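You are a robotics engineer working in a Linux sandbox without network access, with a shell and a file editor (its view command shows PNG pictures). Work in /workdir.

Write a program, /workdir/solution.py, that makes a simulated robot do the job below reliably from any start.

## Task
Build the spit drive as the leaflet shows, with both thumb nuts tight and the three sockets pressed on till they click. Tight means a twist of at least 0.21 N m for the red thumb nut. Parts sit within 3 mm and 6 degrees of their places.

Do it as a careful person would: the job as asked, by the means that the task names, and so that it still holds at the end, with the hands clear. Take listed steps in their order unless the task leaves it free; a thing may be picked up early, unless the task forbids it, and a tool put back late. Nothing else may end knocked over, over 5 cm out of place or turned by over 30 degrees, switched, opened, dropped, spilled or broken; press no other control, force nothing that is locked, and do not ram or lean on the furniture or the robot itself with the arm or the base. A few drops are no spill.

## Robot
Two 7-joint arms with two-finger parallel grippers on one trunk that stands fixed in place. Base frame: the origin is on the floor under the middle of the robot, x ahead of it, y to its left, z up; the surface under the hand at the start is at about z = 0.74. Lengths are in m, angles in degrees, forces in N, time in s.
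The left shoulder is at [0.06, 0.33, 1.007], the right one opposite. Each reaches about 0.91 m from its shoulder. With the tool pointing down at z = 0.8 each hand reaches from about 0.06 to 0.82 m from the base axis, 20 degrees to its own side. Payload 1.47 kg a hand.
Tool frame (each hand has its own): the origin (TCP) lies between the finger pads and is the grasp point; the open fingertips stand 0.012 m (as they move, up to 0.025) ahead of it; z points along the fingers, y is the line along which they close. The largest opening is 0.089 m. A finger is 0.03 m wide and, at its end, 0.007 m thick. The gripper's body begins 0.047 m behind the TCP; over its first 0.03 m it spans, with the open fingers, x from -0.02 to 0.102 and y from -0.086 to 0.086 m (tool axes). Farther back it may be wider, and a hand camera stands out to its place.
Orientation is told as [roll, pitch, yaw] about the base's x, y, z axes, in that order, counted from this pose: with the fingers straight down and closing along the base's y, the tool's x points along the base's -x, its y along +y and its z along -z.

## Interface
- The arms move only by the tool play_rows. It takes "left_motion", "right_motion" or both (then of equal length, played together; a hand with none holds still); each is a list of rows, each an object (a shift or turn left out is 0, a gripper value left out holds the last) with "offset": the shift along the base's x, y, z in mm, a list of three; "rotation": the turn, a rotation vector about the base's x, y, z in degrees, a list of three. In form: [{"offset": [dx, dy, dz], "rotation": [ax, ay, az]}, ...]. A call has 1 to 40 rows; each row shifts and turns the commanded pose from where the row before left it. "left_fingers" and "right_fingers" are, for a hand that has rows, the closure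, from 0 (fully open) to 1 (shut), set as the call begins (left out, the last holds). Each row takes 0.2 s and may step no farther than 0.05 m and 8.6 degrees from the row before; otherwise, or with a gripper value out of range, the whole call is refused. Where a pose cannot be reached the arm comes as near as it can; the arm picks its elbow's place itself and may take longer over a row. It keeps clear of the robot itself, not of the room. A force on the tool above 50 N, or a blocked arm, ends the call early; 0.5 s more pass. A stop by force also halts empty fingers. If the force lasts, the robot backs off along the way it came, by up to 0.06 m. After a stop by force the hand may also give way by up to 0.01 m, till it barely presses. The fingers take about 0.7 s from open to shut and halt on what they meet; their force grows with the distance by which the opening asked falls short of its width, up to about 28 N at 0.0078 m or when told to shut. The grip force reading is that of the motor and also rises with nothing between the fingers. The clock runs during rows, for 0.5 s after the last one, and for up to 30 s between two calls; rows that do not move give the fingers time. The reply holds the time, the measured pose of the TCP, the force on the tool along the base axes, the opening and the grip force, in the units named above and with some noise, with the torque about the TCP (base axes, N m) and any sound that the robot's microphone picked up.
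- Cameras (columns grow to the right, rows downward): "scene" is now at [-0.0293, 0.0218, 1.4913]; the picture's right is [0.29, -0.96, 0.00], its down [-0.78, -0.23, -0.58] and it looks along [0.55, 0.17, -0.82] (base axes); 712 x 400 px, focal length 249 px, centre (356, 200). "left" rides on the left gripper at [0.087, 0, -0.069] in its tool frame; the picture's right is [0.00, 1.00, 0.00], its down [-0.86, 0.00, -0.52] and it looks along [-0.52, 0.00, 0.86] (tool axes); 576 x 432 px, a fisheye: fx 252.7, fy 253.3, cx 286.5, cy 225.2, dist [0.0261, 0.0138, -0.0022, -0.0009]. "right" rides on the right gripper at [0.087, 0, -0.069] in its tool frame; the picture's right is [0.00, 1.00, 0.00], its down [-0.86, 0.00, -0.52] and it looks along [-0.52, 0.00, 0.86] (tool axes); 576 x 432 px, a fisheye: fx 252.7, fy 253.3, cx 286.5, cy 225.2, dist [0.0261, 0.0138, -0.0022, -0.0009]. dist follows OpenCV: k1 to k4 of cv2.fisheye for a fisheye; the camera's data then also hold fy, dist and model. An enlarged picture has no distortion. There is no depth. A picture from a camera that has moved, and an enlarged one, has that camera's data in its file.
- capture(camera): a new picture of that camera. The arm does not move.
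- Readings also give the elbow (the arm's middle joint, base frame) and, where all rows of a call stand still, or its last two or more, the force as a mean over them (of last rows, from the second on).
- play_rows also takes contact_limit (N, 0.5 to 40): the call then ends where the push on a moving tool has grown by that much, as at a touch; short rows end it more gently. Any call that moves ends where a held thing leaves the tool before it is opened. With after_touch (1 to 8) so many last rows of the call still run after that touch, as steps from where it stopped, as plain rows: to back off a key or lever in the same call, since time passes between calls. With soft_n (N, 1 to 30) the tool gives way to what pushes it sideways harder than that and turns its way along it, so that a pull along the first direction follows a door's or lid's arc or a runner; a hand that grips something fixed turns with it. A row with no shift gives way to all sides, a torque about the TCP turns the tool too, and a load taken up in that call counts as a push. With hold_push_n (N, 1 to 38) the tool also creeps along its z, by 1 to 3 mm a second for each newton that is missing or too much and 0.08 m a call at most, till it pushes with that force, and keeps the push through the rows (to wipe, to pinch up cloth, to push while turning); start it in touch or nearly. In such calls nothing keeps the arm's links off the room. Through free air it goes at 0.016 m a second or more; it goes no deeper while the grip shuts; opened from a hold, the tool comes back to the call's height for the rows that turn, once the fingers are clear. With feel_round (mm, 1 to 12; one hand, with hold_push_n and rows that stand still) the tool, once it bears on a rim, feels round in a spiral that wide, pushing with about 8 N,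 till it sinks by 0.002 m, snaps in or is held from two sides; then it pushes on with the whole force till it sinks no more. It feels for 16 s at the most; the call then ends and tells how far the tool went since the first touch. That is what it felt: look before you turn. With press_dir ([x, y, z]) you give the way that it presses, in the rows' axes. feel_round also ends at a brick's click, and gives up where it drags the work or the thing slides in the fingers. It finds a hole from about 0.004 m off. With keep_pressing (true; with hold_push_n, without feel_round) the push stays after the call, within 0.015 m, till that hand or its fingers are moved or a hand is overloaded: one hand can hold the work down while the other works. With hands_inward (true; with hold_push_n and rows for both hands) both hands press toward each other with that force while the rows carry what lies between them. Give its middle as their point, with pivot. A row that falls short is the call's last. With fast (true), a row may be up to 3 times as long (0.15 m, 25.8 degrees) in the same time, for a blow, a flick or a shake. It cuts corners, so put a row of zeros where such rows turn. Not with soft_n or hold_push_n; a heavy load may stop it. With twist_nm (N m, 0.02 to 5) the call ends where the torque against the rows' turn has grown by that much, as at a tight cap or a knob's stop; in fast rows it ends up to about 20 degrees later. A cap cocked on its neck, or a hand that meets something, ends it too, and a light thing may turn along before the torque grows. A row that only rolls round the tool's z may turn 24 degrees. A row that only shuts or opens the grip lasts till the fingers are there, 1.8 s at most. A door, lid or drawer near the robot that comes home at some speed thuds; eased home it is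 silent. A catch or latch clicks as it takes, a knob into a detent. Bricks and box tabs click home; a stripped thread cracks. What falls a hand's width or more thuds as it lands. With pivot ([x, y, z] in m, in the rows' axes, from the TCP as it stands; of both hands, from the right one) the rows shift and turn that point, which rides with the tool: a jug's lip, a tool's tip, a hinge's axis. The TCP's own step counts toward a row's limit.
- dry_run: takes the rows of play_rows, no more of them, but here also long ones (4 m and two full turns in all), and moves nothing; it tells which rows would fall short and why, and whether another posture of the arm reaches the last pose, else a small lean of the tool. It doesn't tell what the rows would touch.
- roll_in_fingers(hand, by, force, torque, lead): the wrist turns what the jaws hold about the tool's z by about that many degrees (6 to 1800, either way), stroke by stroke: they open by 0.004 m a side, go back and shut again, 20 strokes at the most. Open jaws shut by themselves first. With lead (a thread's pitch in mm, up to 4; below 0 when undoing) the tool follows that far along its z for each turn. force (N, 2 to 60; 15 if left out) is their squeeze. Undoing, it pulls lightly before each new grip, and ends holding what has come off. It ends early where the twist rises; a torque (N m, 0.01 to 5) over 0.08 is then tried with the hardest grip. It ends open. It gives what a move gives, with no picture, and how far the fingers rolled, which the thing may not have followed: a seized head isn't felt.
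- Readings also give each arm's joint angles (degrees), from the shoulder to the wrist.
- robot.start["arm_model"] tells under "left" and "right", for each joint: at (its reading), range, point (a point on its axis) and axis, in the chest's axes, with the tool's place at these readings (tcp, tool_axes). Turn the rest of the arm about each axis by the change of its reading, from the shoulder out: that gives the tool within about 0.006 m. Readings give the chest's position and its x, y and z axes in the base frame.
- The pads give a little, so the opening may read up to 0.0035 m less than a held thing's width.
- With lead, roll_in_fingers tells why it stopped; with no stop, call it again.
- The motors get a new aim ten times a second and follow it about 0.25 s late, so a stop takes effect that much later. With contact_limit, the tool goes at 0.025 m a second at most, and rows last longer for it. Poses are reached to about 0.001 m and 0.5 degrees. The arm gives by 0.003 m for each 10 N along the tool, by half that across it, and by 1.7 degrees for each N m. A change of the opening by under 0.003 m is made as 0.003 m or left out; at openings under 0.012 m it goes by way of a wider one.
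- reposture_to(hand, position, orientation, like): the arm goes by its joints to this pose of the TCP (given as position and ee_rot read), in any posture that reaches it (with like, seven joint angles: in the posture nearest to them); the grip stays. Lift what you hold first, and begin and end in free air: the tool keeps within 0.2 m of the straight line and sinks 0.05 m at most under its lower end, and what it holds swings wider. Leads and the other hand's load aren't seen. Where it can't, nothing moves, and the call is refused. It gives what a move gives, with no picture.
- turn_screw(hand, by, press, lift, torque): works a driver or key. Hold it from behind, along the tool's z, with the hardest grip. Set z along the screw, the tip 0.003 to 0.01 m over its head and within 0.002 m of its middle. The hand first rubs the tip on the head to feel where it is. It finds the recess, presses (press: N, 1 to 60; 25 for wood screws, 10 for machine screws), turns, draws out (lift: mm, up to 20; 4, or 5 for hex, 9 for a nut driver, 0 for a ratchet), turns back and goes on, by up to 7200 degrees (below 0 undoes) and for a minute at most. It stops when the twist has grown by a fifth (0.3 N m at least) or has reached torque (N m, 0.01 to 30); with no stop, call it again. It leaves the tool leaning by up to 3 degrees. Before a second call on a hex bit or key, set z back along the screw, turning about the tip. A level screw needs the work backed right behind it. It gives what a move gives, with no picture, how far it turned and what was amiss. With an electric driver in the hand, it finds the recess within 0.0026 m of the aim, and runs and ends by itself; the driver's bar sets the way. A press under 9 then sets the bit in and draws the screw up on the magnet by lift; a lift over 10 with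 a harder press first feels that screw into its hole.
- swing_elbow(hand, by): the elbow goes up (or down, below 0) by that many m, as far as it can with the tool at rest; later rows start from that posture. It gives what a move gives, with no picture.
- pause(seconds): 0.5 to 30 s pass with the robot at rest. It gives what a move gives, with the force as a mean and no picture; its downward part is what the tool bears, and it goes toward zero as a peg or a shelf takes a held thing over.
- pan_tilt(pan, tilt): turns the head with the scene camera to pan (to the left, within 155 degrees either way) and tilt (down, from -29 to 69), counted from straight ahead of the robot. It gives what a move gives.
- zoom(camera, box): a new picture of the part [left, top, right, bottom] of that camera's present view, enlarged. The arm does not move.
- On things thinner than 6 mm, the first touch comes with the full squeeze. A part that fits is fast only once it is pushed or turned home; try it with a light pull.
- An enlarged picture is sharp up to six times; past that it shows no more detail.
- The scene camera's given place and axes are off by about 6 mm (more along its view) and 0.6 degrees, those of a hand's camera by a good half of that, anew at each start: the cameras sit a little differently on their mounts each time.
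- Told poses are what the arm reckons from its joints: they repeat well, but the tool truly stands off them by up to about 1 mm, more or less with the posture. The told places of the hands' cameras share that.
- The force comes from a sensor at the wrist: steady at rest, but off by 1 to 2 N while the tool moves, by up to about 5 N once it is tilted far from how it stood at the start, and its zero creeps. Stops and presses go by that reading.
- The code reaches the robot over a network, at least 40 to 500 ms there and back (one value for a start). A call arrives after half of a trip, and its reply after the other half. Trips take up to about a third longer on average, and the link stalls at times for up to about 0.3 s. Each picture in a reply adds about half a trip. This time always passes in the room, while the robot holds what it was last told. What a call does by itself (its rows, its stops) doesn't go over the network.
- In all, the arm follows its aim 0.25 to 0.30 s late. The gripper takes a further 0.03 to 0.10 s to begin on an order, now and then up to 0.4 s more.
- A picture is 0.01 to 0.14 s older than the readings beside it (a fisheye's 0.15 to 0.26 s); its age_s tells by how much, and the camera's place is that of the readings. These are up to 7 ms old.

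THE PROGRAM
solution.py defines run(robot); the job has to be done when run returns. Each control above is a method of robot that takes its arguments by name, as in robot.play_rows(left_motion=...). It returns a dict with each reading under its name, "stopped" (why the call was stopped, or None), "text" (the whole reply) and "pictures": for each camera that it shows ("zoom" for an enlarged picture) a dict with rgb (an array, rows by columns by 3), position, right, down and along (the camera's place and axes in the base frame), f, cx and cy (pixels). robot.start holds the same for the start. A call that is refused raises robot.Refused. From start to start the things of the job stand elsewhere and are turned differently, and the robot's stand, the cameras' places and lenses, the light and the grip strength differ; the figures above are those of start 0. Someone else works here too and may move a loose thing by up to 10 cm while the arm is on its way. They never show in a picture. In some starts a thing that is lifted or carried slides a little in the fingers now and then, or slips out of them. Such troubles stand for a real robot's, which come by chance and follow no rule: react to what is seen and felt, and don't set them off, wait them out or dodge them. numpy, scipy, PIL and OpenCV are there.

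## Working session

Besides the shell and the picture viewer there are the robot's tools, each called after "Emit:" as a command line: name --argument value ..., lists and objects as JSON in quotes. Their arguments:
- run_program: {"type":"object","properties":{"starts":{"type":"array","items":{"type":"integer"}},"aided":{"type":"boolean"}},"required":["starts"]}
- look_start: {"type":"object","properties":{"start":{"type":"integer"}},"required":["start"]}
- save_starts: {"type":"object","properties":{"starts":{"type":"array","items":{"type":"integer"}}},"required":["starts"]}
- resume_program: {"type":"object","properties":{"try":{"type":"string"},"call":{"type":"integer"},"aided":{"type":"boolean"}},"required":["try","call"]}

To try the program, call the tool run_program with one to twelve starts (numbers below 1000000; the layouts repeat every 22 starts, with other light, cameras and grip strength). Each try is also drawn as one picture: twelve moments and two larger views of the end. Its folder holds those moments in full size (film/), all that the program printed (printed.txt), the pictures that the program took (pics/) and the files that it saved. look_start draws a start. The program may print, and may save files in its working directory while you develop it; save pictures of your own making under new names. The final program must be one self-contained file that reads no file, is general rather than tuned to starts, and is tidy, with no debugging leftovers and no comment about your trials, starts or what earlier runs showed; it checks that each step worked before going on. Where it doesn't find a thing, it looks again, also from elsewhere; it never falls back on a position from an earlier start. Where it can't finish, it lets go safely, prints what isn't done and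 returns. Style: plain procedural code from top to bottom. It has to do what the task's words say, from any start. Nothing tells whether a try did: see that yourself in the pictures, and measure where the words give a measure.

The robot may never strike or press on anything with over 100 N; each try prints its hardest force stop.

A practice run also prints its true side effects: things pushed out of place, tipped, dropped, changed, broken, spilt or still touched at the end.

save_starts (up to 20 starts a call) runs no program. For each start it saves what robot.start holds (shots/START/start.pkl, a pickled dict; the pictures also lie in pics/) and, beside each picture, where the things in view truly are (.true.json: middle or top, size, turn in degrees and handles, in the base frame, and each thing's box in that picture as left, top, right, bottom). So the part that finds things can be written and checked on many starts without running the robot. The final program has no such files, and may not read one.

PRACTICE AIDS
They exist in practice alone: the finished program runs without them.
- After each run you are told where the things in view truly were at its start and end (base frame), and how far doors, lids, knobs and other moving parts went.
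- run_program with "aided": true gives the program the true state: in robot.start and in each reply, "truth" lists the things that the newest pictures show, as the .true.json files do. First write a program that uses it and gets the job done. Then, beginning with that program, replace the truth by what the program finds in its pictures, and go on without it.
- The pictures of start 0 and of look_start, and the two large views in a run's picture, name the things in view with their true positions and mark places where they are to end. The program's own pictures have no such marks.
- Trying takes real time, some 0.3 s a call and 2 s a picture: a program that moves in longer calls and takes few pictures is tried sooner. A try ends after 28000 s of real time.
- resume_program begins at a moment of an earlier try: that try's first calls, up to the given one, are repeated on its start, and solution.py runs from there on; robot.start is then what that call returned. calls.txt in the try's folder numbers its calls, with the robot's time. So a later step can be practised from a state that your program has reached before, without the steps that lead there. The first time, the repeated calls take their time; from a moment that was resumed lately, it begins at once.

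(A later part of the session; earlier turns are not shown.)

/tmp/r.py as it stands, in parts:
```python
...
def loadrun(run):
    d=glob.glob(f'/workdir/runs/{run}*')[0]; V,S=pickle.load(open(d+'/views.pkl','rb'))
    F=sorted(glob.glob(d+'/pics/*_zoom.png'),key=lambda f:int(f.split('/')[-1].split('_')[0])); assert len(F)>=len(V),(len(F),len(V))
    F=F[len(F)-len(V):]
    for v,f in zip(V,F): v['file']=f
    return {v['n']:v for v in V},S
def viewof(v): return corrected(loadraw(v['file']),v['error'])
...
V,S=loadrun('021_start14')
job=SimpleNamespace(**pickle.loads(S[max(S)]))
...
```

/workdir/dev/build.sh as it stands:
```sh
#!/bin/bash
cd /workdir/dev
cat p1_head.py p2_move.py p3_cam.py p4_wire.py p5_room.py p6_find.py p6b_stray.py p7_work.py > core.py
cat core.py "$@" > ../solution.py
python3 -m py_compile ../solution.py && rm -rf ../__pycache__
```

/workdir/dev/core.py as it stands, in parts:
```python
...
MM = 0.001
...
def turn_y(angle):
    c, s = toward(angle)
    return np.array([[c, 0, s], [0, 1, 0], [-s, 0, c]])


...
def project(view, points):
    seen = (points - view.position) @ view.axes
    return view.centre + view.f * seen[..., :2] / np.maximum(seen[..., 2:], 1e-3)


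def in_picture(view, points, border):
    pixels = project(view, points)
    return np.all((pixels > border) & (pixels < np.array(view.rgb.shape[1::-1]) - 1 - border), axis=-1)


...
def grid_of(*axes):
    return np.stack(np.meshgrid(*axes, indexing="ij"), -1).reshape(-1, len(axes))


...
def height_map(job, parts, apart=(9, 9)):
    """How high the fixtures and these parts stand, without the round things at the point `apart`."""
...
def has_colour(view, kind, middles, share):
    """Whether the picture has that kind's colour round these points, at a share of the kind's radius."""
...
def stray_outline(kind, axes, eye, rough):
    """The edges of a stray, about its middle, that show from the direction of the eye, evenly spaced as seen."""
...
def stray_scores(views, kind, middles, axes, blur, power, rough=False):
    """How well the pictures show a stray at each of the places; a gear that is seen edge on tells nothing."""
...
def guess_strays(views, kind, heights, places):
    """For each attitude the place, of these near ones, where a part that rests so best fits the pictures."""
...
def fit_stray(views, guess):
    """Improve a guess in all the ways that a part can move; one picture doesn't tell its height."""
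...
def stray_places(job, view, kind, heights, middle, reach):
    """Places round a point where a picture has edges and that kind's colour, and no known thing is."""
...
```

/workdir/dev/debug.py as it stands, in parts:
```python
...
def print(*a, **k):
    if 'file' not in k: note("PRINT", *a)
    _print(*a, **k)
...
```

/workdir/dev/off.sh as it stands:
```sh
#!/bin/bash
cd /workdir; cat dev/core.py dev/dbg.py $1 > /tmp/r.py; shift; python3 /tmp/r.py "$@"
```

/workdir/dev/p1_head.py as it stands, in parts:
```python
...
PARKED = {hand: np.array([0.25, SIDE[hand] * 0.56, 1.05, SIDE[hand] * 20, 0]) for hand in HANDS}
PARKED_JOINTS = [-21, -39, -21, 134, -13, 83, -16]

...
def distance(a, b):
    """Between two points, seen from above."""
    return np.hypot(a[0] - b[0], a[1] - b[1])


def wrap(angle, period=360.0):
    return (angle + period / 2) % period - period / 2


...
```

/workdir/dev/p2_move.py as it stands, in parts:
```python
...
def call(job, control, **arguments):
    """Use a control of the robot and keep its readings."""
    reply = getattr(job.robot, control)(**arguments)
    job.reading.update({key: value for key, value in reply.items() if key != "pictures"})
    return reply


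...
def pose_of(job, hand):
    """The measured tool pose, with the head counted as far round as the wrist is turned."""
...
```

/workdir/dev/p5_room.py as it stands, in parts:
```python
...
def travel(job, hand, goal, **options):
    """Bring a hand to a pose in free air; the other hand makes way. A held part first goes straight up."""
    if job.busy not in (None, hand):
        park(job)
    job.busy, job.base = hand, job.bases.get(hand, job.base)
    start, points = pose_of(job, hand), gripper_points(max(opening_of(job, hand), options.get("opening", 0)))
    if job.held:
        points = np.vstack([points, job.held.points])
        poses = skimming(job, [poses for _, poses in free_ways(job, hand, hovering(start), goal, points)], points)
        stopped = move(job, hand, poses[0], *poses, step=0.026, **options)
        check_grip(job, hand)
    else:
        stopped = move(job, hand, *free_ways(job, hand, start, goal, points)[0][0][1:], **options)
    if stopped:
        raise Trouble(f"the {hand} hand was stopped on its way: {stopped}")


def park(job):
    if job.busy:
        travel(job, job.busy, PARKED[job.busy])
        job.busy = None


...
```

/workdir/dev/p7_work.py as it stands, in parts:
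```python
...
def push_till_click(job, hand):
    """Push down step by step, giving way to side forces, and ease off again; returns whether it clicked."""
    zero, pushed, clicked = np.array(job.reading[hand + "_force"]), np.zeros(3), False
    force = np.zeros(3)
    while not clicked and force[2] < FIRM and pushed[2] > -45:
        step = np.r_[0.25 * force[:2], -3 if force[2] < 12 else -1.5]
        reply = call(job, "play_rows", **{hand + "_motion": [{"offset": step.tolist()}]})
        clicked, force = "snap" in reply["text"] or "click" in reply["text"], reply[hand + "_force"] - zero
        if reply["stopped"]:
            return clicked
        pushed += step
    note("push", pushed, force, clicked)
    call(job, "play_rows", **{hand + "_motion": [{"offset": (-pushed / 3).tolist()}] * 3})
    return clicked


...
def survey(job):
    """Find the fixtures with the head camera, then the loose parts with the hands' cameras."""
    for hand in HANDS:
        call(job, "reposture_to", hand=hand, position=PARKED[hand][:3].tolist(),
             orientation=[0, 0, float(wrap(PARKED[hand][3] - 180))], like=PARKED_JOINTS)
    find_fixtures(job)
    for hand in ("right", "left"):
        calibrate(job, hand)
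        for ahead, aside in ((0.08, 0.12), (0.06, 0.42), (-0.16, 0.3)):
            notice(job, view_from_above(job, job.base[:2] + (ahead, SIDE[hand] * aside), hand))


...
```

Emit:
run_program --starts '[10]' --aided true

```text
start 10: the program ran to its end; ended at 134 s after 46 calls; force stops 0; side effects: none; picture: runs/023_start10/film.png
truly, at the start (base frame, m): large brass gear middle [0.509, 0.282, 0.763], turned 159.0 degrees; large brass gear middle [0.661, 0.379, 0.763], turned -144.0 degrees; large brass gear middle [0.682, 0.071, 0.763], turned -112.0 degrees; small white gear middle [0.637, -0.301, 0.752], turned -125.0 degrees; spacer sleeve middle [0.543, 0.38, 0.753], turned -3.0 degrees; small white gear middle [0.39, -0.284, 0.752], turned -11.0 degrees; spacer sleeve middle [0.409, 0.371, 0.753], turned -117.0 degrees; blue bearing bar middle [0.49, -0.028, 0.758], turned -99.0 degrees; red thumb nut middle [0.667, -0.47, 0.749], turned 129.0 degrees; red thumb nut middle [0.667, -0.173, 0.749], turned -44.0 degrees; black spit socket middle [0.543, -0.34, 0.756], turned 177.0 degrees; black spit socket middle [0.543, -0.273, 0.756], turned -109.0 degrees; black spit socket middle [0.752, -0.385, 0.756], turned -116.0 degrees; bar rest middle [0.49, -0.028, 0.747], turned -99.0 degrees
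truly, at the end (base frame, m): large brass gear middle [0.509, 0.282, 0.763], turned 159.0 degrees; large brass gear middle [0.661, 0.379, 0.763], turned -144.0 degrees; large brass gear middle [0.682, 0.071, 0.763], turned -112.0 degrees; small white gear middle [0.637, -0.301, 0.752], turned -125.0 degrees; spacer sleeve middle [0.543, 0.38, 0.753], turned -3.0 degrees; small white gear middle [0.39, -0.284, 0.752], turned -11.0 degrees; spacer sleeve middle [0.409, 0.371, 0.753], turned -117.0 degrees; blue bearing bar middle [0.49, -0.028, 0.758], turned -99.0 degrees; red thumb nut middle [0.667, -0.47, 0.749], turned 129.0 degrees; red thumb nut middle [0.667, -0.173, 0.749], turned -44.0 degrees; black spit socket middle [0.543, -0.34, 0.756], turned 177.0 degrees; black spit socket middle [0.543, -0.273, 0.756], turned -109.0 degrees; black spit socket middle [0.752, -0.385, 0.756], turned -116.0 degrees
clock: 132.0
left_position: [0.2499, 0.5599, 1.0498]
left_ee_rot: [-0.1, -0.1, -160.0]
left_force: [0.2, -0.2, -0.4]
left_moment: [0.04, 0.01, -0.01]
left_opening: 0.0889
left_finger_force: 0.0
left_joint angles: [-47.8, -35.7, -1.9, 135.0, -1.2, 80.7, -29.1]
left_elbow: [-0.028, 0.2362, 1.2761]
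right_position: [0.2508, -0.5592, 1.0498]
right_ee_rot: [0.0, 0.2, 159.7]
right_force: [-0.5, -0.4, -0.3]
right_moment: [0.07, -0.09, 0.01]
right_opening: 0.0889
right_finger_force: 0.1
right_joint angles: [-23.7, -38.5, -19.2, 134.8, -11.9, 82.1, -17.0]
right_elbow: [-0.0789, -0.2881, 1.2669]
right ha
```

```bash
cd /workdir && grep -E "s J |EXC|Error" runs/023*/log.txt | sed 's/  */ /g' | cut -c1-140
```

```text
#2 7s J parked [ 249.9 -560.2 1050. -20.2 0. ] [-48 -36 -2 135 -1 81 -29] [-0.027, -0.236, 1.2761]
#3 10s J moved [ 667.5 -470.7 950.3 -12.1 0. ] [-26 33 19 76 -11 73 5] [0.247, -0.4042, 1.2269]
#4 13s J moved [ 248.8 -558.7 1050.1 -19.7 0.2] [-48 -36 -2 135 -1 81 -30] [-0.0291, -0.234, 1.274]
#5 18s J moved [ 550.4 -100.5 950.6 85.7 -0.4] [ -6 17 35 101 -11 65 -53] [0.1911, -0.3131, 1.2739]
#6 24s J moved [ 448.9 -299. 928.5 -99.7 13.2] [-27 -11 36 133 -7 60 112] [0.06, -0.295, 1.3032]
#7 31s J moved [ 449. -298.6 930.9 120.3 17.9] [ 23 -6 -26 128 13 67 -129] [0.0841, -0.3439, 1.303]
#8 33s J moved [ 379.7 -299.7 930.7 77.9 13.2] [ 13 -30 -15 152 7 55 -82] [-0.0391, -0.366, 1.2849]
#9 36s J moved [550.3 99.7 950.3 41.9 -0.3] [35 40 10 64 -6 77 2] [0.2399, -0.1929, 1.2]
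#10 39s J moved [ 400.2 -100.6 1030.4 16.2 22.4] [ 28 -29 8 141 -4 47 22] [-0.03, -0.3691, 1.288]
#11 41s J moved [ 669.8 -99.4 1029.5 9.7 21.6] [20 18 3 90 -8 51 16] [0.1939, -0.279, 1.268]
#12 44s J moved [ 410.1 -409.6 1029.7 -5.8 22.1] [ 4 -43 -15 149 -11 51 1] [-0.0998, -0.3539, 1.2569]
#13 47s J moved [ 249.6 -559.7 1050.4 -20. 0.4] [-11 -43 -28 134 -19 84 -10] [-0.106, -0.324, 1.254]
#14 49s J moved [ 510.3 -467. 929.1 -18.1 7.6] [ 6 -3 -23 128 -2 46 2] [0.097, -0.3472, 1.3021]
#15 53s J moved [549.9 99.7 950.7 -60.2 0.4] [ 39 39 4 64 -3 77 103] [0.2331, -0.1851, 1.202]
#16 58s J moved [ 248.6 -559.1 1049. -19.8 -0.5] [ 13 -53 -40 133 -31 93 4] [-0.1381, -0.4101, 1.2141]
#17 60s J parked [ 250.6 -559.6 1049.8 -19.9 -0.2] [-48 -36 -1 135 -1 81 -29] [-0.0261, -0.235, 1.2762]
#18 63s J moved [ 667. -470.9 948.7 -12.1 0.2] [-27 32 19 77 -10 72 5] [0.246, -0.4041, 1.2279]
#19 64s J swung 1.1 [ 666.8 -471. 949. -12.2 0.3] [-27 32 19 77 -10 72 5] [0.2452, -0.404, 1.2279]
#20 68s J moved [ 250.9 -560.4 1051.1 -20. -0.2] [-48 -35 -2 134 -1 81 -29] [-0.0261, -0.2379, 1.2771]
#21 70s J swung 1.3 [ 251. -560.3 1051.1 -19.9 -0.2] [-48 -35 -2 134 -1 81 -29] [-0.0261, -0.2379, 1.2771]
#22 74s J moved [549.8 -99.6 950.1 85.7 -0. ] [ -6 17 36 102 -11 65 -53] [0.1898, -0.314, 1.274]
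#23 75s J swung 1.2 [549.9 -99.8 951.1 85.7 -0. ] [ -6 17 36 102 -11 65 -53] [0.1898, -0.314, 1.274]
#24 82s J moved [ 448.5 -298.2 928.2 -99.7 13.1] [-26 -11 36 134 -7 60 112] [0.0591, -0.295, 1.303]
#25 83s J swung 1.4 [ 448.5 -298.3 928.3 -99.7 13.1] [-26 -11 36 134 -7 60 112] [0.0591, -0.295, 1.303]
#26 90s J moved [ 451.9 -301.4 930.9 120. 18.1] [ 22 -5 -26 128 14 68 -130] [0.0879, -0.3431, 1.3028]
#27 91s J swung 1.2 [ 451.8 -301.7 931.2 119.8 18.1] [ 22 -5 -26 128 14 68 -129] [0.0879, -0.3431, 1.3028]
#28 93s J moved [ 379.1 -299.3 930.2 78.2 12.8] [ 13 -31 -14 152 6 55 -82] [-0.04, -0.3659, 1.2851]
#29 94s J swung 1.1 [ 379.1 -300.2 930. 78.2 12.8] [ 13 -30 -14 152 6 55 -82] [-0.04, -0.3659, 1.2851]
#30 97s J moved [550.6 100.5 949.5 41.8 -0.1] [35 40 10 64 -7 77 3] [0.2411, -0.1921, 1.1999]
#31 99s J swung 1.2 [550. 100.9 950.1 41.9 0.1] [35 39 10 64 -7 77 3] [0.24, -0.1931, 1.201]
#32 102s J moved [ 401.1 -99.4 1030.6 15.9 22. ] [ 27 -29 9 140 -4 47 22] [-0.0289, -0.3659, 1.2889]
#33 103s J swung 1.3 [ 401.2 -99.3 1030.6 15.9 22.1] [ 27 -29 9 140 -4 47 22] [-0.0289, -0.3659, 1.2889]
#34 106s J moved [ 668.9 -100.2 1028.6 10.2 21.7] [19 18 3 91 -7 50 15] [0.1931, -0.2811, 1.2692]
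#35 107s J swung 1.3 [ 668.9 -100.2 1029. 10.2 21.9] [19 18 3 91 -7 50 15] [0.1922, -0.2811, 1.2692]
#36 110s J moved [ 410.6 -410.8 1029.8 -6.3 21.8] [ 3 -42 -15 148 -11 51 2] [-0.098, -0.352, 1.2579]
#37 112s J swung 1.4 [ 411. -410.4 1031.1 -6.3 21.8] [-12 -41 -2 148 2 50 -8] [-0.0888, -0.301, 1.2629]
#38 114s J moved [ 249.5 -560. 1049.2 -20. 0.1] [-26 -38 -18 135 -11 82 -19] [-0.0752, -0.2839, 1.268]
#39 115s J swung 1.4 [ 249.9 -559.7 1049.3 -20. 0.1] [-40 -36 -8 135 -5 81 -26] [-0.045, -0.2521, 1.274]
#40 118s J moved [ 509.6 -468.1 929.9 -18.2 8.1] [-29 -3 12 129 0 46 1] [0.097, -0.3381, 1.3019]
#41 120s J swung 1.3 [ 509.6 -467.9 929.9 -18.2 8.1] [-29 -3 12 129 0 46 1] [0.097, -0.3381, 1.3019]
#42 124s J moved [549.6 100.9 949.9 -59.8 -0.1] [ 24 42 30 64 -20 78 111] [0.261, -0.2139, 1.1939]
#43 125s J swung 1.5 [550.1 100.5 949.9 -59.8 -0.1] [ 28 41 22 64 -15 77 108] [0.2519, -0.2059, 1.198]
#44 131s J moved [ 250.5 -559.4 1049.9 -20.3 0.2] [ -6 -44 -30 134 -20 85 -8] [-0.112, -0.3371, 1.2499]
#45 132s J swung 1.4 [ 250.8 -559.2 1049.8 -20.3 0.2] [-24 -38 -19 135 -12 82 -17] [-0.0789, -0.2881, 1.2669]
#46 134s J parked [ 249.7 -560.3 1050.3 -20.3 0.2] [-48 -36 -2 135 -1 81 -29] [-0.0279, -0.2351, 1.2748]
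```

```bash
cd /workdir/dev && python3 - <<'E'
import re
def sub(f,a,b):
    s=open(f).read(); assert a in s,(f,a); open(f,'w').write(s.replace(a,b,1))
sub('p1_head.py',"PARKED_JOINTS = [-21, -39, -21, 134, -13, 83, -16]","PARKED_JOINTS = [-50, -35, 0, 135, 0, 80, -30]   # with the elbow straight up")
sub('p2_move.py',"""        if reply["stopped"]:
            return reply["stopped"]
    return None
""","""        if reply["stopped"]:
            return reply["stopped"]
    return "the arm does not reach there" if np.linalg.norm(pose_of(job, hand)[:3] - pose[:3]) > 0.008 else None
""")
sub('p5_room.py','''    """Bring a hand to a pose in free air; the other hand makes way. A held part first goes straight up."""
    if job.busy not in (None, hand):
        park(job)
    job.busy, job.base = hand, job.bases.get(hand, job.base)
    start''','''    """Bring a hand to a pose in free air; the other hand makes way, and an arm that has twisted is set right."""
    twisted = abs(job.reading[hand + "_joint angles"][2]) > 40 and distance(pose_of(job, hand), goal) > 0.1
    if job.busy != hand or twisted and not job.held:
        park(job)
    job.busy, job.base = hand, job.bases.get(hand, job.base)
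    follow_way(job, hand, goal, **options)


def follow_way(job, hand, goal, **options):
    """A held part first goes straight up."""
    start''')
sub('p5_room.py','''def park(job):
    if job.busy:
        travel(job, job.busy, PARKED[job.busy])
        job.busy = None
''','''def take_parked_posture(job, hand):
    call(job, "reposture_to", hand=hand, position=PARKED[hand][:3].tolist(),
         orientation=[0, 0, float(wrap(PARKED[hand][3] - 180))], like=PARKED_JOINTS)


def park(job):
    if job.busy:
        follow_way(job, job.busy, PARKED[job.busy])
        take_parked_posture(job, job.busy)
        job.busy = None
''')
sub('p7_work.py','''        call(job, "reposture_to", hand=hand, position=PARKED[hand][:3].tolist(),
             orientation=[0, 0, float(wrap(PARKED[hand][3] - 180))], like=PARKED_JOINTS)
''','''        take_parked_posture(job, hand)
''')
E
grep " parts" ../runs/022_start10/log.txt | awk '{n=substr($1,2)+0} n<52 || (n>=270 && n<=660)' | sed 's/  */ /g' | awk '{k=$0; sub(/^#[0-9]* [0-9]*s/,"",k); gsub(/,[01]\.[0-9]*\)/,")",k); if(k!=p) print; p=k}' | cut -c1-260
```

```text
#26 47s parts ba(490,-29,1.00) br(683,70,0.28) wh(639,-301,0.65) th(668,-173,0.87) th(669,-470,0.90) so(755,-385,0.87) so(545,-272,0.72)
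#28 51s parts ba(490,-29,1.00) br(683,70,0.28) wh(638,-301,0.81) th(668,-174,0.93) th(669,-469,0.92) so(754,-385,0.89) so(544,-273,0.85) so(544,-340,0.85) sl(396,-647,0.51)
#30 55s parts ba(490,-29,1.00) br(683,70,0.28) wh(638,-301,0.88) th(668,-173,0.94) th(669,-470,0.94) so(755,-385,0.89) so(545,-273,0.89) so(545,-340,0.87) sl(396,-647,0.31) wh(392,-284,0.55) sl(203,-557,0.58)
#46 88s parts ba(489,-31,1.00) br(684,69,0.27) wh(638,-301,0.88) th(669,-175,0.90) th(669,-470,0.94) so(755,-385,0.89) so(545,-273,0.89) so(545,-340,0.87) wh(392,-284,0.55) sl(203,-557,0.58) br(663,378,0.28) sl(412,-84,0.63)
#48 92s parts ba(489,-31,1.00) br(683,71,0.47) wh(638,-301,0.88) th(669,-175,0.90) th(669,-470,0.94) so(755,-385,0.89) so(545,-273,0.89) so(545,-340,0.87) wh(392,-284,0.55) br(663,379,0.23) br(511,282,0.29) sl(558,389,0.64) sl(411,370,0.73)
#50 96s parts ba(489,-31,1.00) br(683,70,0.47) wh(638,-301,0.88) th(669,-175,0.90) th(669,-470,0.94) so(755,-385,0.89) so(545,-273,0.89) so(545,-340,0.87) wh(392,-284,0.55) br(663,377,0.34) br(511,280,0.20) sl(545,379,0.81) sl(411,369,0.81)
#274 845s parts so(753,-385,0.95) so(544,-273,0.95) so(544,-340,0.95)
#301 906s parts so(753,-385,0.95) so(544,-340,0.95)
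#312 931s parts so(755,-385,0.87) so(544,-340,0.57)
#314 934s parts so(754,-385,0.91) so(545,-340,0.85)
#316 938s parts so(755,-385,0.89) so(545,-340,0.85)
#332 976s parts so(752,-385,0.87) so(544,-340,0.86)
#334 979s parts so(753,-384,0.87) so(544,-340,0.86)
#346 996s parts so(759,-392,0.87) so(548,-346,0.89)
#348 1001s parts so(759,-392,0.87) so(544,-340,0.95)
#376 1066s parts so(759,-392,0.87)
#416 1188s parts so(759,-392,0.87) so(443,35,0.91)
#424 1208s parts so(759,-392,0.87) so(443,36,0.83)
#492 1413s parts so(759,-392,0.87) so(443,36,0.30) so(419,94,0.90)
#500 1435s parts so(759,-392,0.87) so(443,36,0.18) so(418,94,0.92)
#532 1492s parts so(759,-392,0.87)
#637 1824s parts so(755,-385,0.86)
#651 1876s parts so(754,-385,0.94) so(751,-382,0.60)
```

```bash
cd /workdir/dev && cat > t_eval.py <<'E'
from multiprocessing import Pool
NAME = {"large brass gear": "brass gear", "small white gear": "white gear", "spacer sleeve": "sleeve", "red thumb nut": "thumb nut", "black spit socket": "socket", "blue bearing bar": "bar"}
def note(*a): pass
def one(a):
    run,n=a; V,S=DATA[run]; v=V[n]
    k=max(k for k in S if k<=n); job=SimpleNamespace(**pickle.loads(S[k])); job.parts=[p for p in job.parts if p.post is not None]
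    view=viewof(v); t0=time.time(); kind='socket'
    T=[t for t in v['truth'] or [] if NAME.get(t['name'])==kind]
    heights, guesses = height_map(job, job.parts), []
    for tile in job.base[:2] + grid_of(np.arange(-0.36, 0.37, 0.06), np.arange(-0.66, 0.67, 0.06)):
        places = stray_places(job, view, kind, heights, tile, 0.03)
        if len(places): guesses += guess_strays([view], kind, heights, places)[:1]
    strays = sorted([fit_stray([view], guess) for guess in sorted(guesses, key=lambda guess: -guess.quality)[:10]],key=lambda s:-s.quality)
    out=f"{run} #{n} {v['camera'][0]} {time.time()-t0:.0f}s T:"+",".join(f"{t['tilt']:.0f}" for t in T if t['centre'][2]<.8 and in_picture(view,np.array(t['centre']),10))
    for s in strays[:5]:
        d=min([np.linalg.norm(s.middle-t['centre']) for t in T] or [9])
        out+=f" | {'T' if d<.012 else 'F'} {s.quality:.2f} z{s.middle[2]*1000:.0f}"
    return out
DATA={r:loadrun(r) for r in ('022_start10','022_start8')}
jobs=[(r,n) for r,(V,S) in DATA.items() for n,v in V.items() if n>370 and n<760 and (v['camera']=='scene' or v['pose'][2]>1.0)][::2]
with Pool(8) as p:
    for o in p.map(one,jobs): print(o)
E
nproc; ./build.sh debug.py; time ./off.sh dev/t_eval.py
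```

```text
2
022_start10 #376 l 16s T:90,90 | F 0.82 z859 | F 0.80 z858 | F 0.59 z754 | T 0.59 z756 | T 0.54 z754
022_start10 #424 l 27s T:0,90 | F 0.75 z862 | T 0.74 z756 | T 0.74 z756 | F 0.62 z841 | F 0.55 z849
022_start10 #492 l 20s T:0,90 | T 0.95 z756 | T 0.91 z756 | F 0.84 z858 | T 0.59 z754 | T 0.54 z754
022_start10 #560 l 29s T:90 | F 0.79 z859 | F 0.70 z805 | F 0.62 z841 | F 0.56 z864 | F 0.47 z754
022_start10 #602 l 17s T: | F 0.70 z858 | F 0.58 z754 | F 0.55 z795 | F 0.54 z754 | F 0.53 z754
022_start10 #637 r 28s T:90,0 | T 0.78 z756 | T 0.77 z756 | F 0.75 z859 | T 0.59 z754 | F 0.52 z754
022_start10 #715 l 28s T:90 | F 0.77 z862 | F 0.60 z841 | F 0.58 z805 | F 0.53 z796 | F 0.50 z863
022_start10 #749 l 19s T: | F 0.78 z855 | F 0.55 z754 | F 0.54 z754 | F 0.47 z754 | F 0.45 z754
022_start8 #419 l 23s T:90 | T 0.84 z843 | F 0.82 z862 | F 0.69 z857 | F 0.64 z852 | T 0.62 z754
022_start8 #472 l 22s T:90 | F 0.74 z862 | T 0.62 z754 | F 0.60 z841 | F 0.57 z754 | F 0.55 z841
022_start8 #517 l 24s T:90 | F 0.82 z805 | F 0.79 z859 | F 0.75 z854 | F 0.56 z841 | F 0.52 z804
022_start8 #557 l 17s T:90 | F 0.75 z858 | F 0.54 z821 | F 0.51 z754 | T 0.48 z754 | F 0.43 z754
022_start8 #580 r 17s T:90,0 | T 0.76 z756 | F 0.68 z858 | F 0.61 z851 | F 0.60 z853 | T 0.56 z754
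022_start8 #628 r 13s T:0 | T 0.95 z756 | F 0.67 z857 | F 0.46 z754 | F 0.46 z754 | F 0.43 z754
022_start8 #694 r 12s T: | F 0.57 z754 | F 0.49 z754 | F 0.44 z754 | F 0.43 z754 | F 0.42 z754
022_start8 #731 l 14s T:90 | F 0.73 z858 | F 0.53 z804 | F 0.49 z855 | F 0.48 z754 | F 0.47 z754
real	0m45.290s
user	1m23.980s
sys	0m0.795s
```

```bash
cd /workdir/dev && cat > t_v.py <<'E'
V,S=loadrun('022_start10'); V8,_=loadrun('022_start8')
ims=[viewof(V[n]).rgb for n in (376,492)]+[viewof(V8[n]).rgb for n in (472,)]+[viewof(V[n]).rgb for n in (392,394,396)]
cv2.imwrite('/tmp/g.png',np.vstack([np.hstack([cv2.resize(i,(520,520)) for i in ims[k:k+3]]) for k in (0,3)])[...,::-1])
print([ (t['name'],t['centre'],t['tilt']) for t in V[376]['truth'] if 'socket' in t['name']])
E
./off.sh dev/t_v.py
```

```text
[('black spit socket', [0.442, 0.033, 0.753], 90), ('black spit socket', [0.436, -0.042, 0.753], 90), ('black spit socket', [0.752, -0.385, 0.756], 0)]
```

View /tmp/g.png

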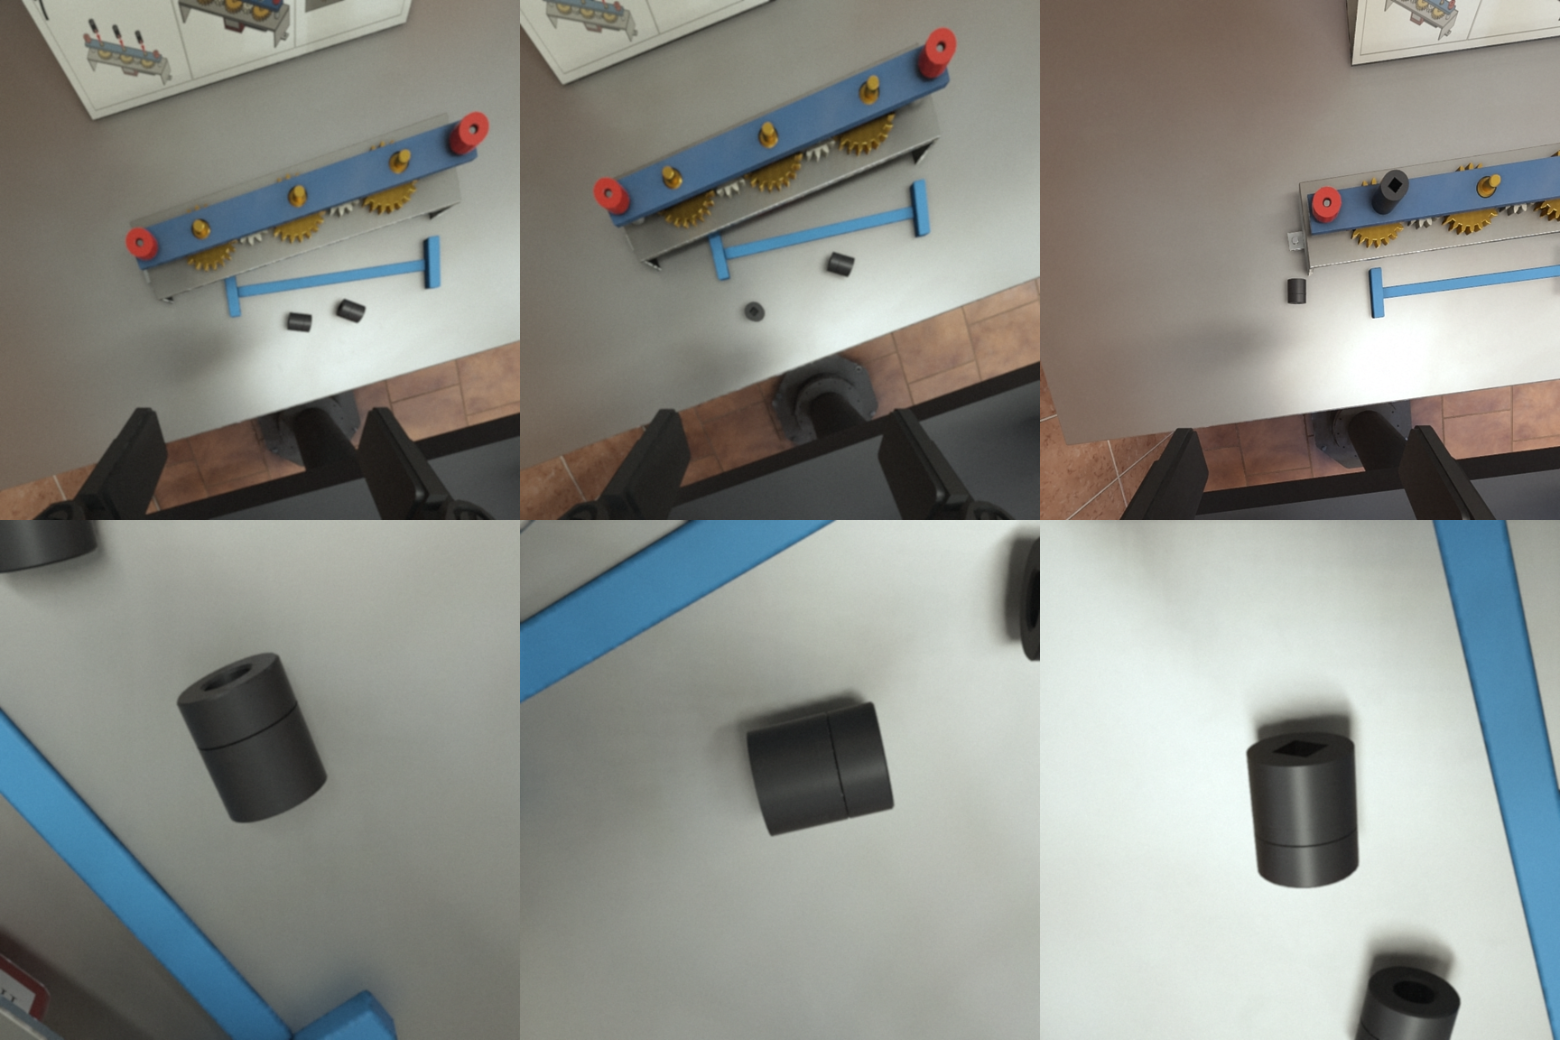

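```bash
cd /workdir/dev && cat > t_eval.py <<'E'
from multiprocessing import Pool
NAME = {"large brass gear": "brass gear", "small white gear": "white gear", "spacer sleeve": "sleeve", "red thumb nut": "thumb nut", "black spit socket": "socket", "blue bearing bar": "bar"}
def note(*a): pass
def one(a):
    run,n=a; V,S=DATA[run]; v=V[n]
    k=max(k for k in S if k<=n); job=SimpleNamespace(**pickle.loads(S[k])); job.parts=[p for p in job.parts if p.post is not None]
    view=viewof(v); t0=time.time(); kind='socket'
    T=[t for t in v['truth'] or [] if NAME.get(t['name'])==kind]
    heights, guesses = height_map(job, job.parts), []
    for tile in job.base[:2] + grid_of(np.arange(-0.36, 0.37, 0.06), np.arange(-0.66, 0.67, 0.06)):
        places = stray_places(job, view, kind, heights, tile, 0.03)
        if len(places): guesses += guess_strays([view], kind, heights, places)[:1]
    G=sorted(guesses, key=lambda guess: -guess.quality)[:14]
    strays = [fit_stray([view], guess) for guess in G]
    for s,g in zip(strays,G): s.rough=g.quality
    strays=sorted([s for s in strays if has_colour(view,kind,s.middle,0.6)],key=lambda s:-s.quality)
    out=f"{run} #{n} T:"+",".join(f"{t['tilt']:.0f}" for t in T if t['centre'][2]<.8 and in_picture(view,np.array(t['centre']),10))
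    ims=[]
    for s in strays[:6]:
        d=min([np.linalg.norm(s.middle-t['centre']) for t in T] or [9])
        out+=f" | {'T' if d<.012 else 'F'} {s.quality:.2f}/{s.rough:.2f}"
        o=stray_outline(kind,s.axes,view.position-s.middle,False); uv=project(view,o[:,:3]+s.middle); c=uv.mean(0); k=3
        im=cv2.warpAffine(view.rgb,np.float32([[k,0,90-k*c[0]],[0,k,90-k*c[1]]]),(180,180),flags=cv2.INTER_CUBIC)
        for u in (uv-c)*k+90: cv2.circle(im,tuple(np.round(u).astype(int).tolist()),1,(0,255,255),-1)
        ims.append(im)
    return out,np.hstack(ims+[np.zeros((180,180,3),np.uint8)]*(6-len(ims)))
DATA={r:loadrun(r) for r in ('022_start10','022_start8')}
jobs=[('022_start10',n) for n in (376,560,602)]+[('022_start8',n) for n in (472,557,731)]
with Pool(2) as p: R=p.map(one,jobs)
for o,_ in R: print(o)
cv2.imwrite('/tmp/g.png',np.vstack([i for _,i in R])[...,::-1])
E
./off.sh dev/t_eval.py
```

```text
022_start10 #376 T:90,90 | F 0.59/0.48 | T 0.59/0.53 | T 0.54/0.76 | T 0.54/0.81 | F 0.47/0.43 | F 0.45/0.51
022_start10 #560 T:90 | F 0.70/0.57 | F 0.46/0.45 | F 0.41/0.43 | F 0.39/0.47 | F 0.39/0.52 | F 0.38/0.48
022_start10 #602 T: | F 0.58/0.52 | F 0.55/0.43 | F 0.54/0.63 | F 0.53/0.52 | F 0.48/0.44 | F 0.47/0.52
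022_start8 #472 T:90 | T 0.62/0.80 | F 0.57/0.47 | F 0.55/0.56 | F 0.46/0.55 | F 0.46/0.46 | F 0.43/0.40
022_start8 #557 T:90 | F 0.55/0.43 | F 0.51/0.48 | T 0.48/0.62 | F 0.43/0.46 | F 0.43/0.50 | F 0.43/0.60
022_start8 #731 T:90 | F 0.53/0.40 | F 0.49/0.43 | F 0.48/0.41 | F 0.47/0.43 | F 0.40/0.40 | F 0.38/0.37
```

View /tmp/g.png

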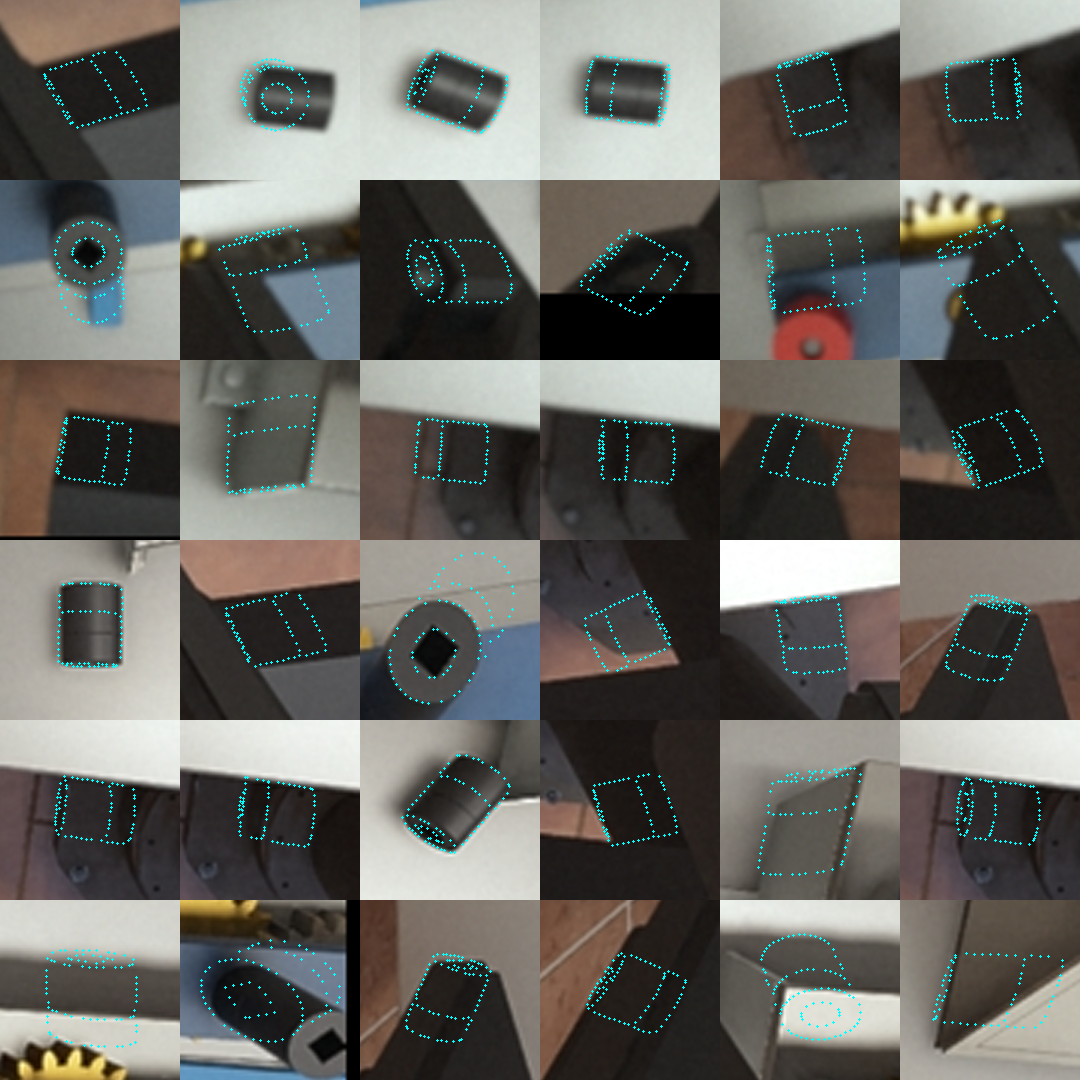

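```bash
cd /workdir/dev && awk '{n=substr($1,2)+0} (n>=529 && n<=532) || (n>=688 && n<=690)' ../runs/022_start10/log.txt | sed 's/  */ /g' | cut -c1-200; awk '{n=substr($1,2)+0} (n>=634 && n<=636)' ../runs/022_start8/log.txt | sed 's/  */ /g' | cut -c1-200; grep " parts" ../runs/022_start8/log.txt | awk '{n=substr($1,2)+0} (n>=296 && n<=600)' | sed 's/  */ /g' | awk '{k=$0; sub(/^#[0-9]* [0-9]*s/,"",k); gsub(/\([0-9,.-]*\)/,"",k); if(k!=p) print; p=k}' | cut -c1-200
cat > t_v.py <<'E'
def note(*a): pass
ims=[]
for run,ns in (('022_start8',(588,590,592)),('022_start10',(645,647,649))):
    V,S=loadrun(run); views=[viewof(V[n]) for n in ns]
    c=np.array([t['centre'] for t in V[ns[0]]['truth'] if 'socket' in t['name'] and t['centre'][0]>.68][0]); print(c,[V[n]['pose'] for n in ns], V[ns[0]]['error']*1000)
    for axes in (np.eye(3),turn_y(180)):
        s=fit_stray(views,SimpleNamespace(kind='socket',middle=c,axes=axes)); print(s.middle*1000,s.axes[:,2],s.quality,[stray_scores([v],'socket',s.middle[None],s.axes,.25*MM,1.)[0] for v in views])
        if axes[2,2]>0: up=s
    for view in views:
        o=stray_outline('socket',up.axes,view.position-up.middle,False); uv=project(view,o[:,:3]+up.middle); c=uv.mean(0); k=1.6
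        im=cv2.warpAffine(view.rgb,np.float32([[k,0,150-k*c[0]],[0,k,150-k*c[1]]]),(300,300),flags=cv2.INTER_CUBIC)
        for u in (uv-c)*k+150: cv2.circle(im,tuple(np.round(u).astype(int).tolist()),1,(0,255,255),-1)
        ims.append(im)
cv2.imwrite('/tmp/g.png',np.vstack([np.hstack(ims[:3]),np.hstack(ims[3:])])[...,::-1])
E
./off.sh dev/t_v.py
```

```text
#529 1489s . play l 3 {'left_fingers': 0.33} [575.5 121.3 909.9 -21.8 0.2] F [-0.2, -0.4, 0.3] w 0.06 J [-108 -34 118 100 33 66 -21] 
#530 1489s seat socket [ 0.2 -0.2 0.6] -1.67 0.96 [ 0.281 -0.187 0.719] 0.97
#530 1489s == move_part socket 0
#531 1492s . play l 6 {'left_fingers': 0.33} [442.9 36.7 909.3 -36.2 0.1] F [-0.2, -0.7, 0.3] w 0.06 J [-76 -17 109 119 19 57 -13] 
#532 1492s measure socket [-7.65 7.35 0. ] 0.07
#532 1492s parts so(759,-392,0.87)
#532 1492s PRINT the socket is not where it was; trying again
#688 1949s . play l 17 {} [ 249. 560.1 1049.3 20.2 0.1] F [0.3, -1.0, 0.3] w 0.06 J [ 97 40 -157 135 15 83 -46] 
#689 1954s . play r 16 {'right_fingers': 0.33} [ 751.7 -385.8 910.6 45.5 4.2] F [-0.7, 0.8, -0.4] w 0.06 J [-28 58 50 53 -39 80 -36] 
#690 1954s measure socket [11.925 3.525 0. ] 0.08
#690 1954s parts 
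#690 1954s PRINT the socket is not where it was; trying again
#634 1589s stray socket [ 617.998 -479.046 757. ] [0. 0. 1.] 0.83
#634 1589s == move_part socket 0
#635 1596s . play r 7 {'right_fingers': 0.33} [ 691.7 -470.4 910.1 52.5 0.3] F [-0.5, 0.8, 0.5] w 0.06 J [ -6 39 -10 72 7 70 -69] 
#636 1596s measure socket [10.95 8.475 0. ] 0.12
#636 1596s parts so(618,-479,0.93)
#636 1596s PRINT the socket is not where it was; trying again
#297 796s parts so(691,-471,0.89) so(466,-298,0.93) so(534,-359,0.94)
#327 850s parts so(691,-471,0.89) so(534,-359,0.94)
#419 1008s parts so(705,-461,0.87)
[ 0.69 -0.47  0.76] [array([   0.69,   -0.44,    0.92, -110.2 ,   -0.1 ]), array([  0.69,  -0.45,   0.92, -10.3 ,  -0.1 ]), array([ 0.69, -0.45,  0.92, 89.8 , -0.1 ])] [ 1.7  -0.34 -1.6  -3.37 -7.76  1.8 ]
[ 690.5 -471.5  756.5] [0. 0. 1.] 0.8085624575614929 [np.float64(0.8109303116798401), np.float64(0.8084012269973755), np.float64(0.8063556551933289)]
[ 690.5 -471.5  756.5] [ 0.  0. -1.] 0.7102335095405579 [np.float64(0.6988409161567688), np.float64(0.7229717969894409), np.float64(0.7088879346847534)]
[ 0.75 -0.39  0.76] [array([   0.74,   -0.36,    0.92, -102.8 ,    0.  ]), array([ 0.74, -0.36,  0.92, -2.7 , -0.1 ]), array([ 0.74, -0.36,  0.92, 97.3 , -0.1 ])] [-0.04 -0.06  4.16 -0.52 -3.07  1.43]
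[ 753.5 -385.   756. ] [0. 0. 1.] 0.7895175814628601 [np.float64(0.7260990142822266), np.float64(0.8382961750030518), np.float64(0.8041576147079468)]
[ 753.5 -385.   756. ] [ 0.  0. -1.] 0.6785673499107361 [np.float64(0.5978406667709351), np.float64(0.7485167980194092), np.float64(0.6893445253372192)]
```

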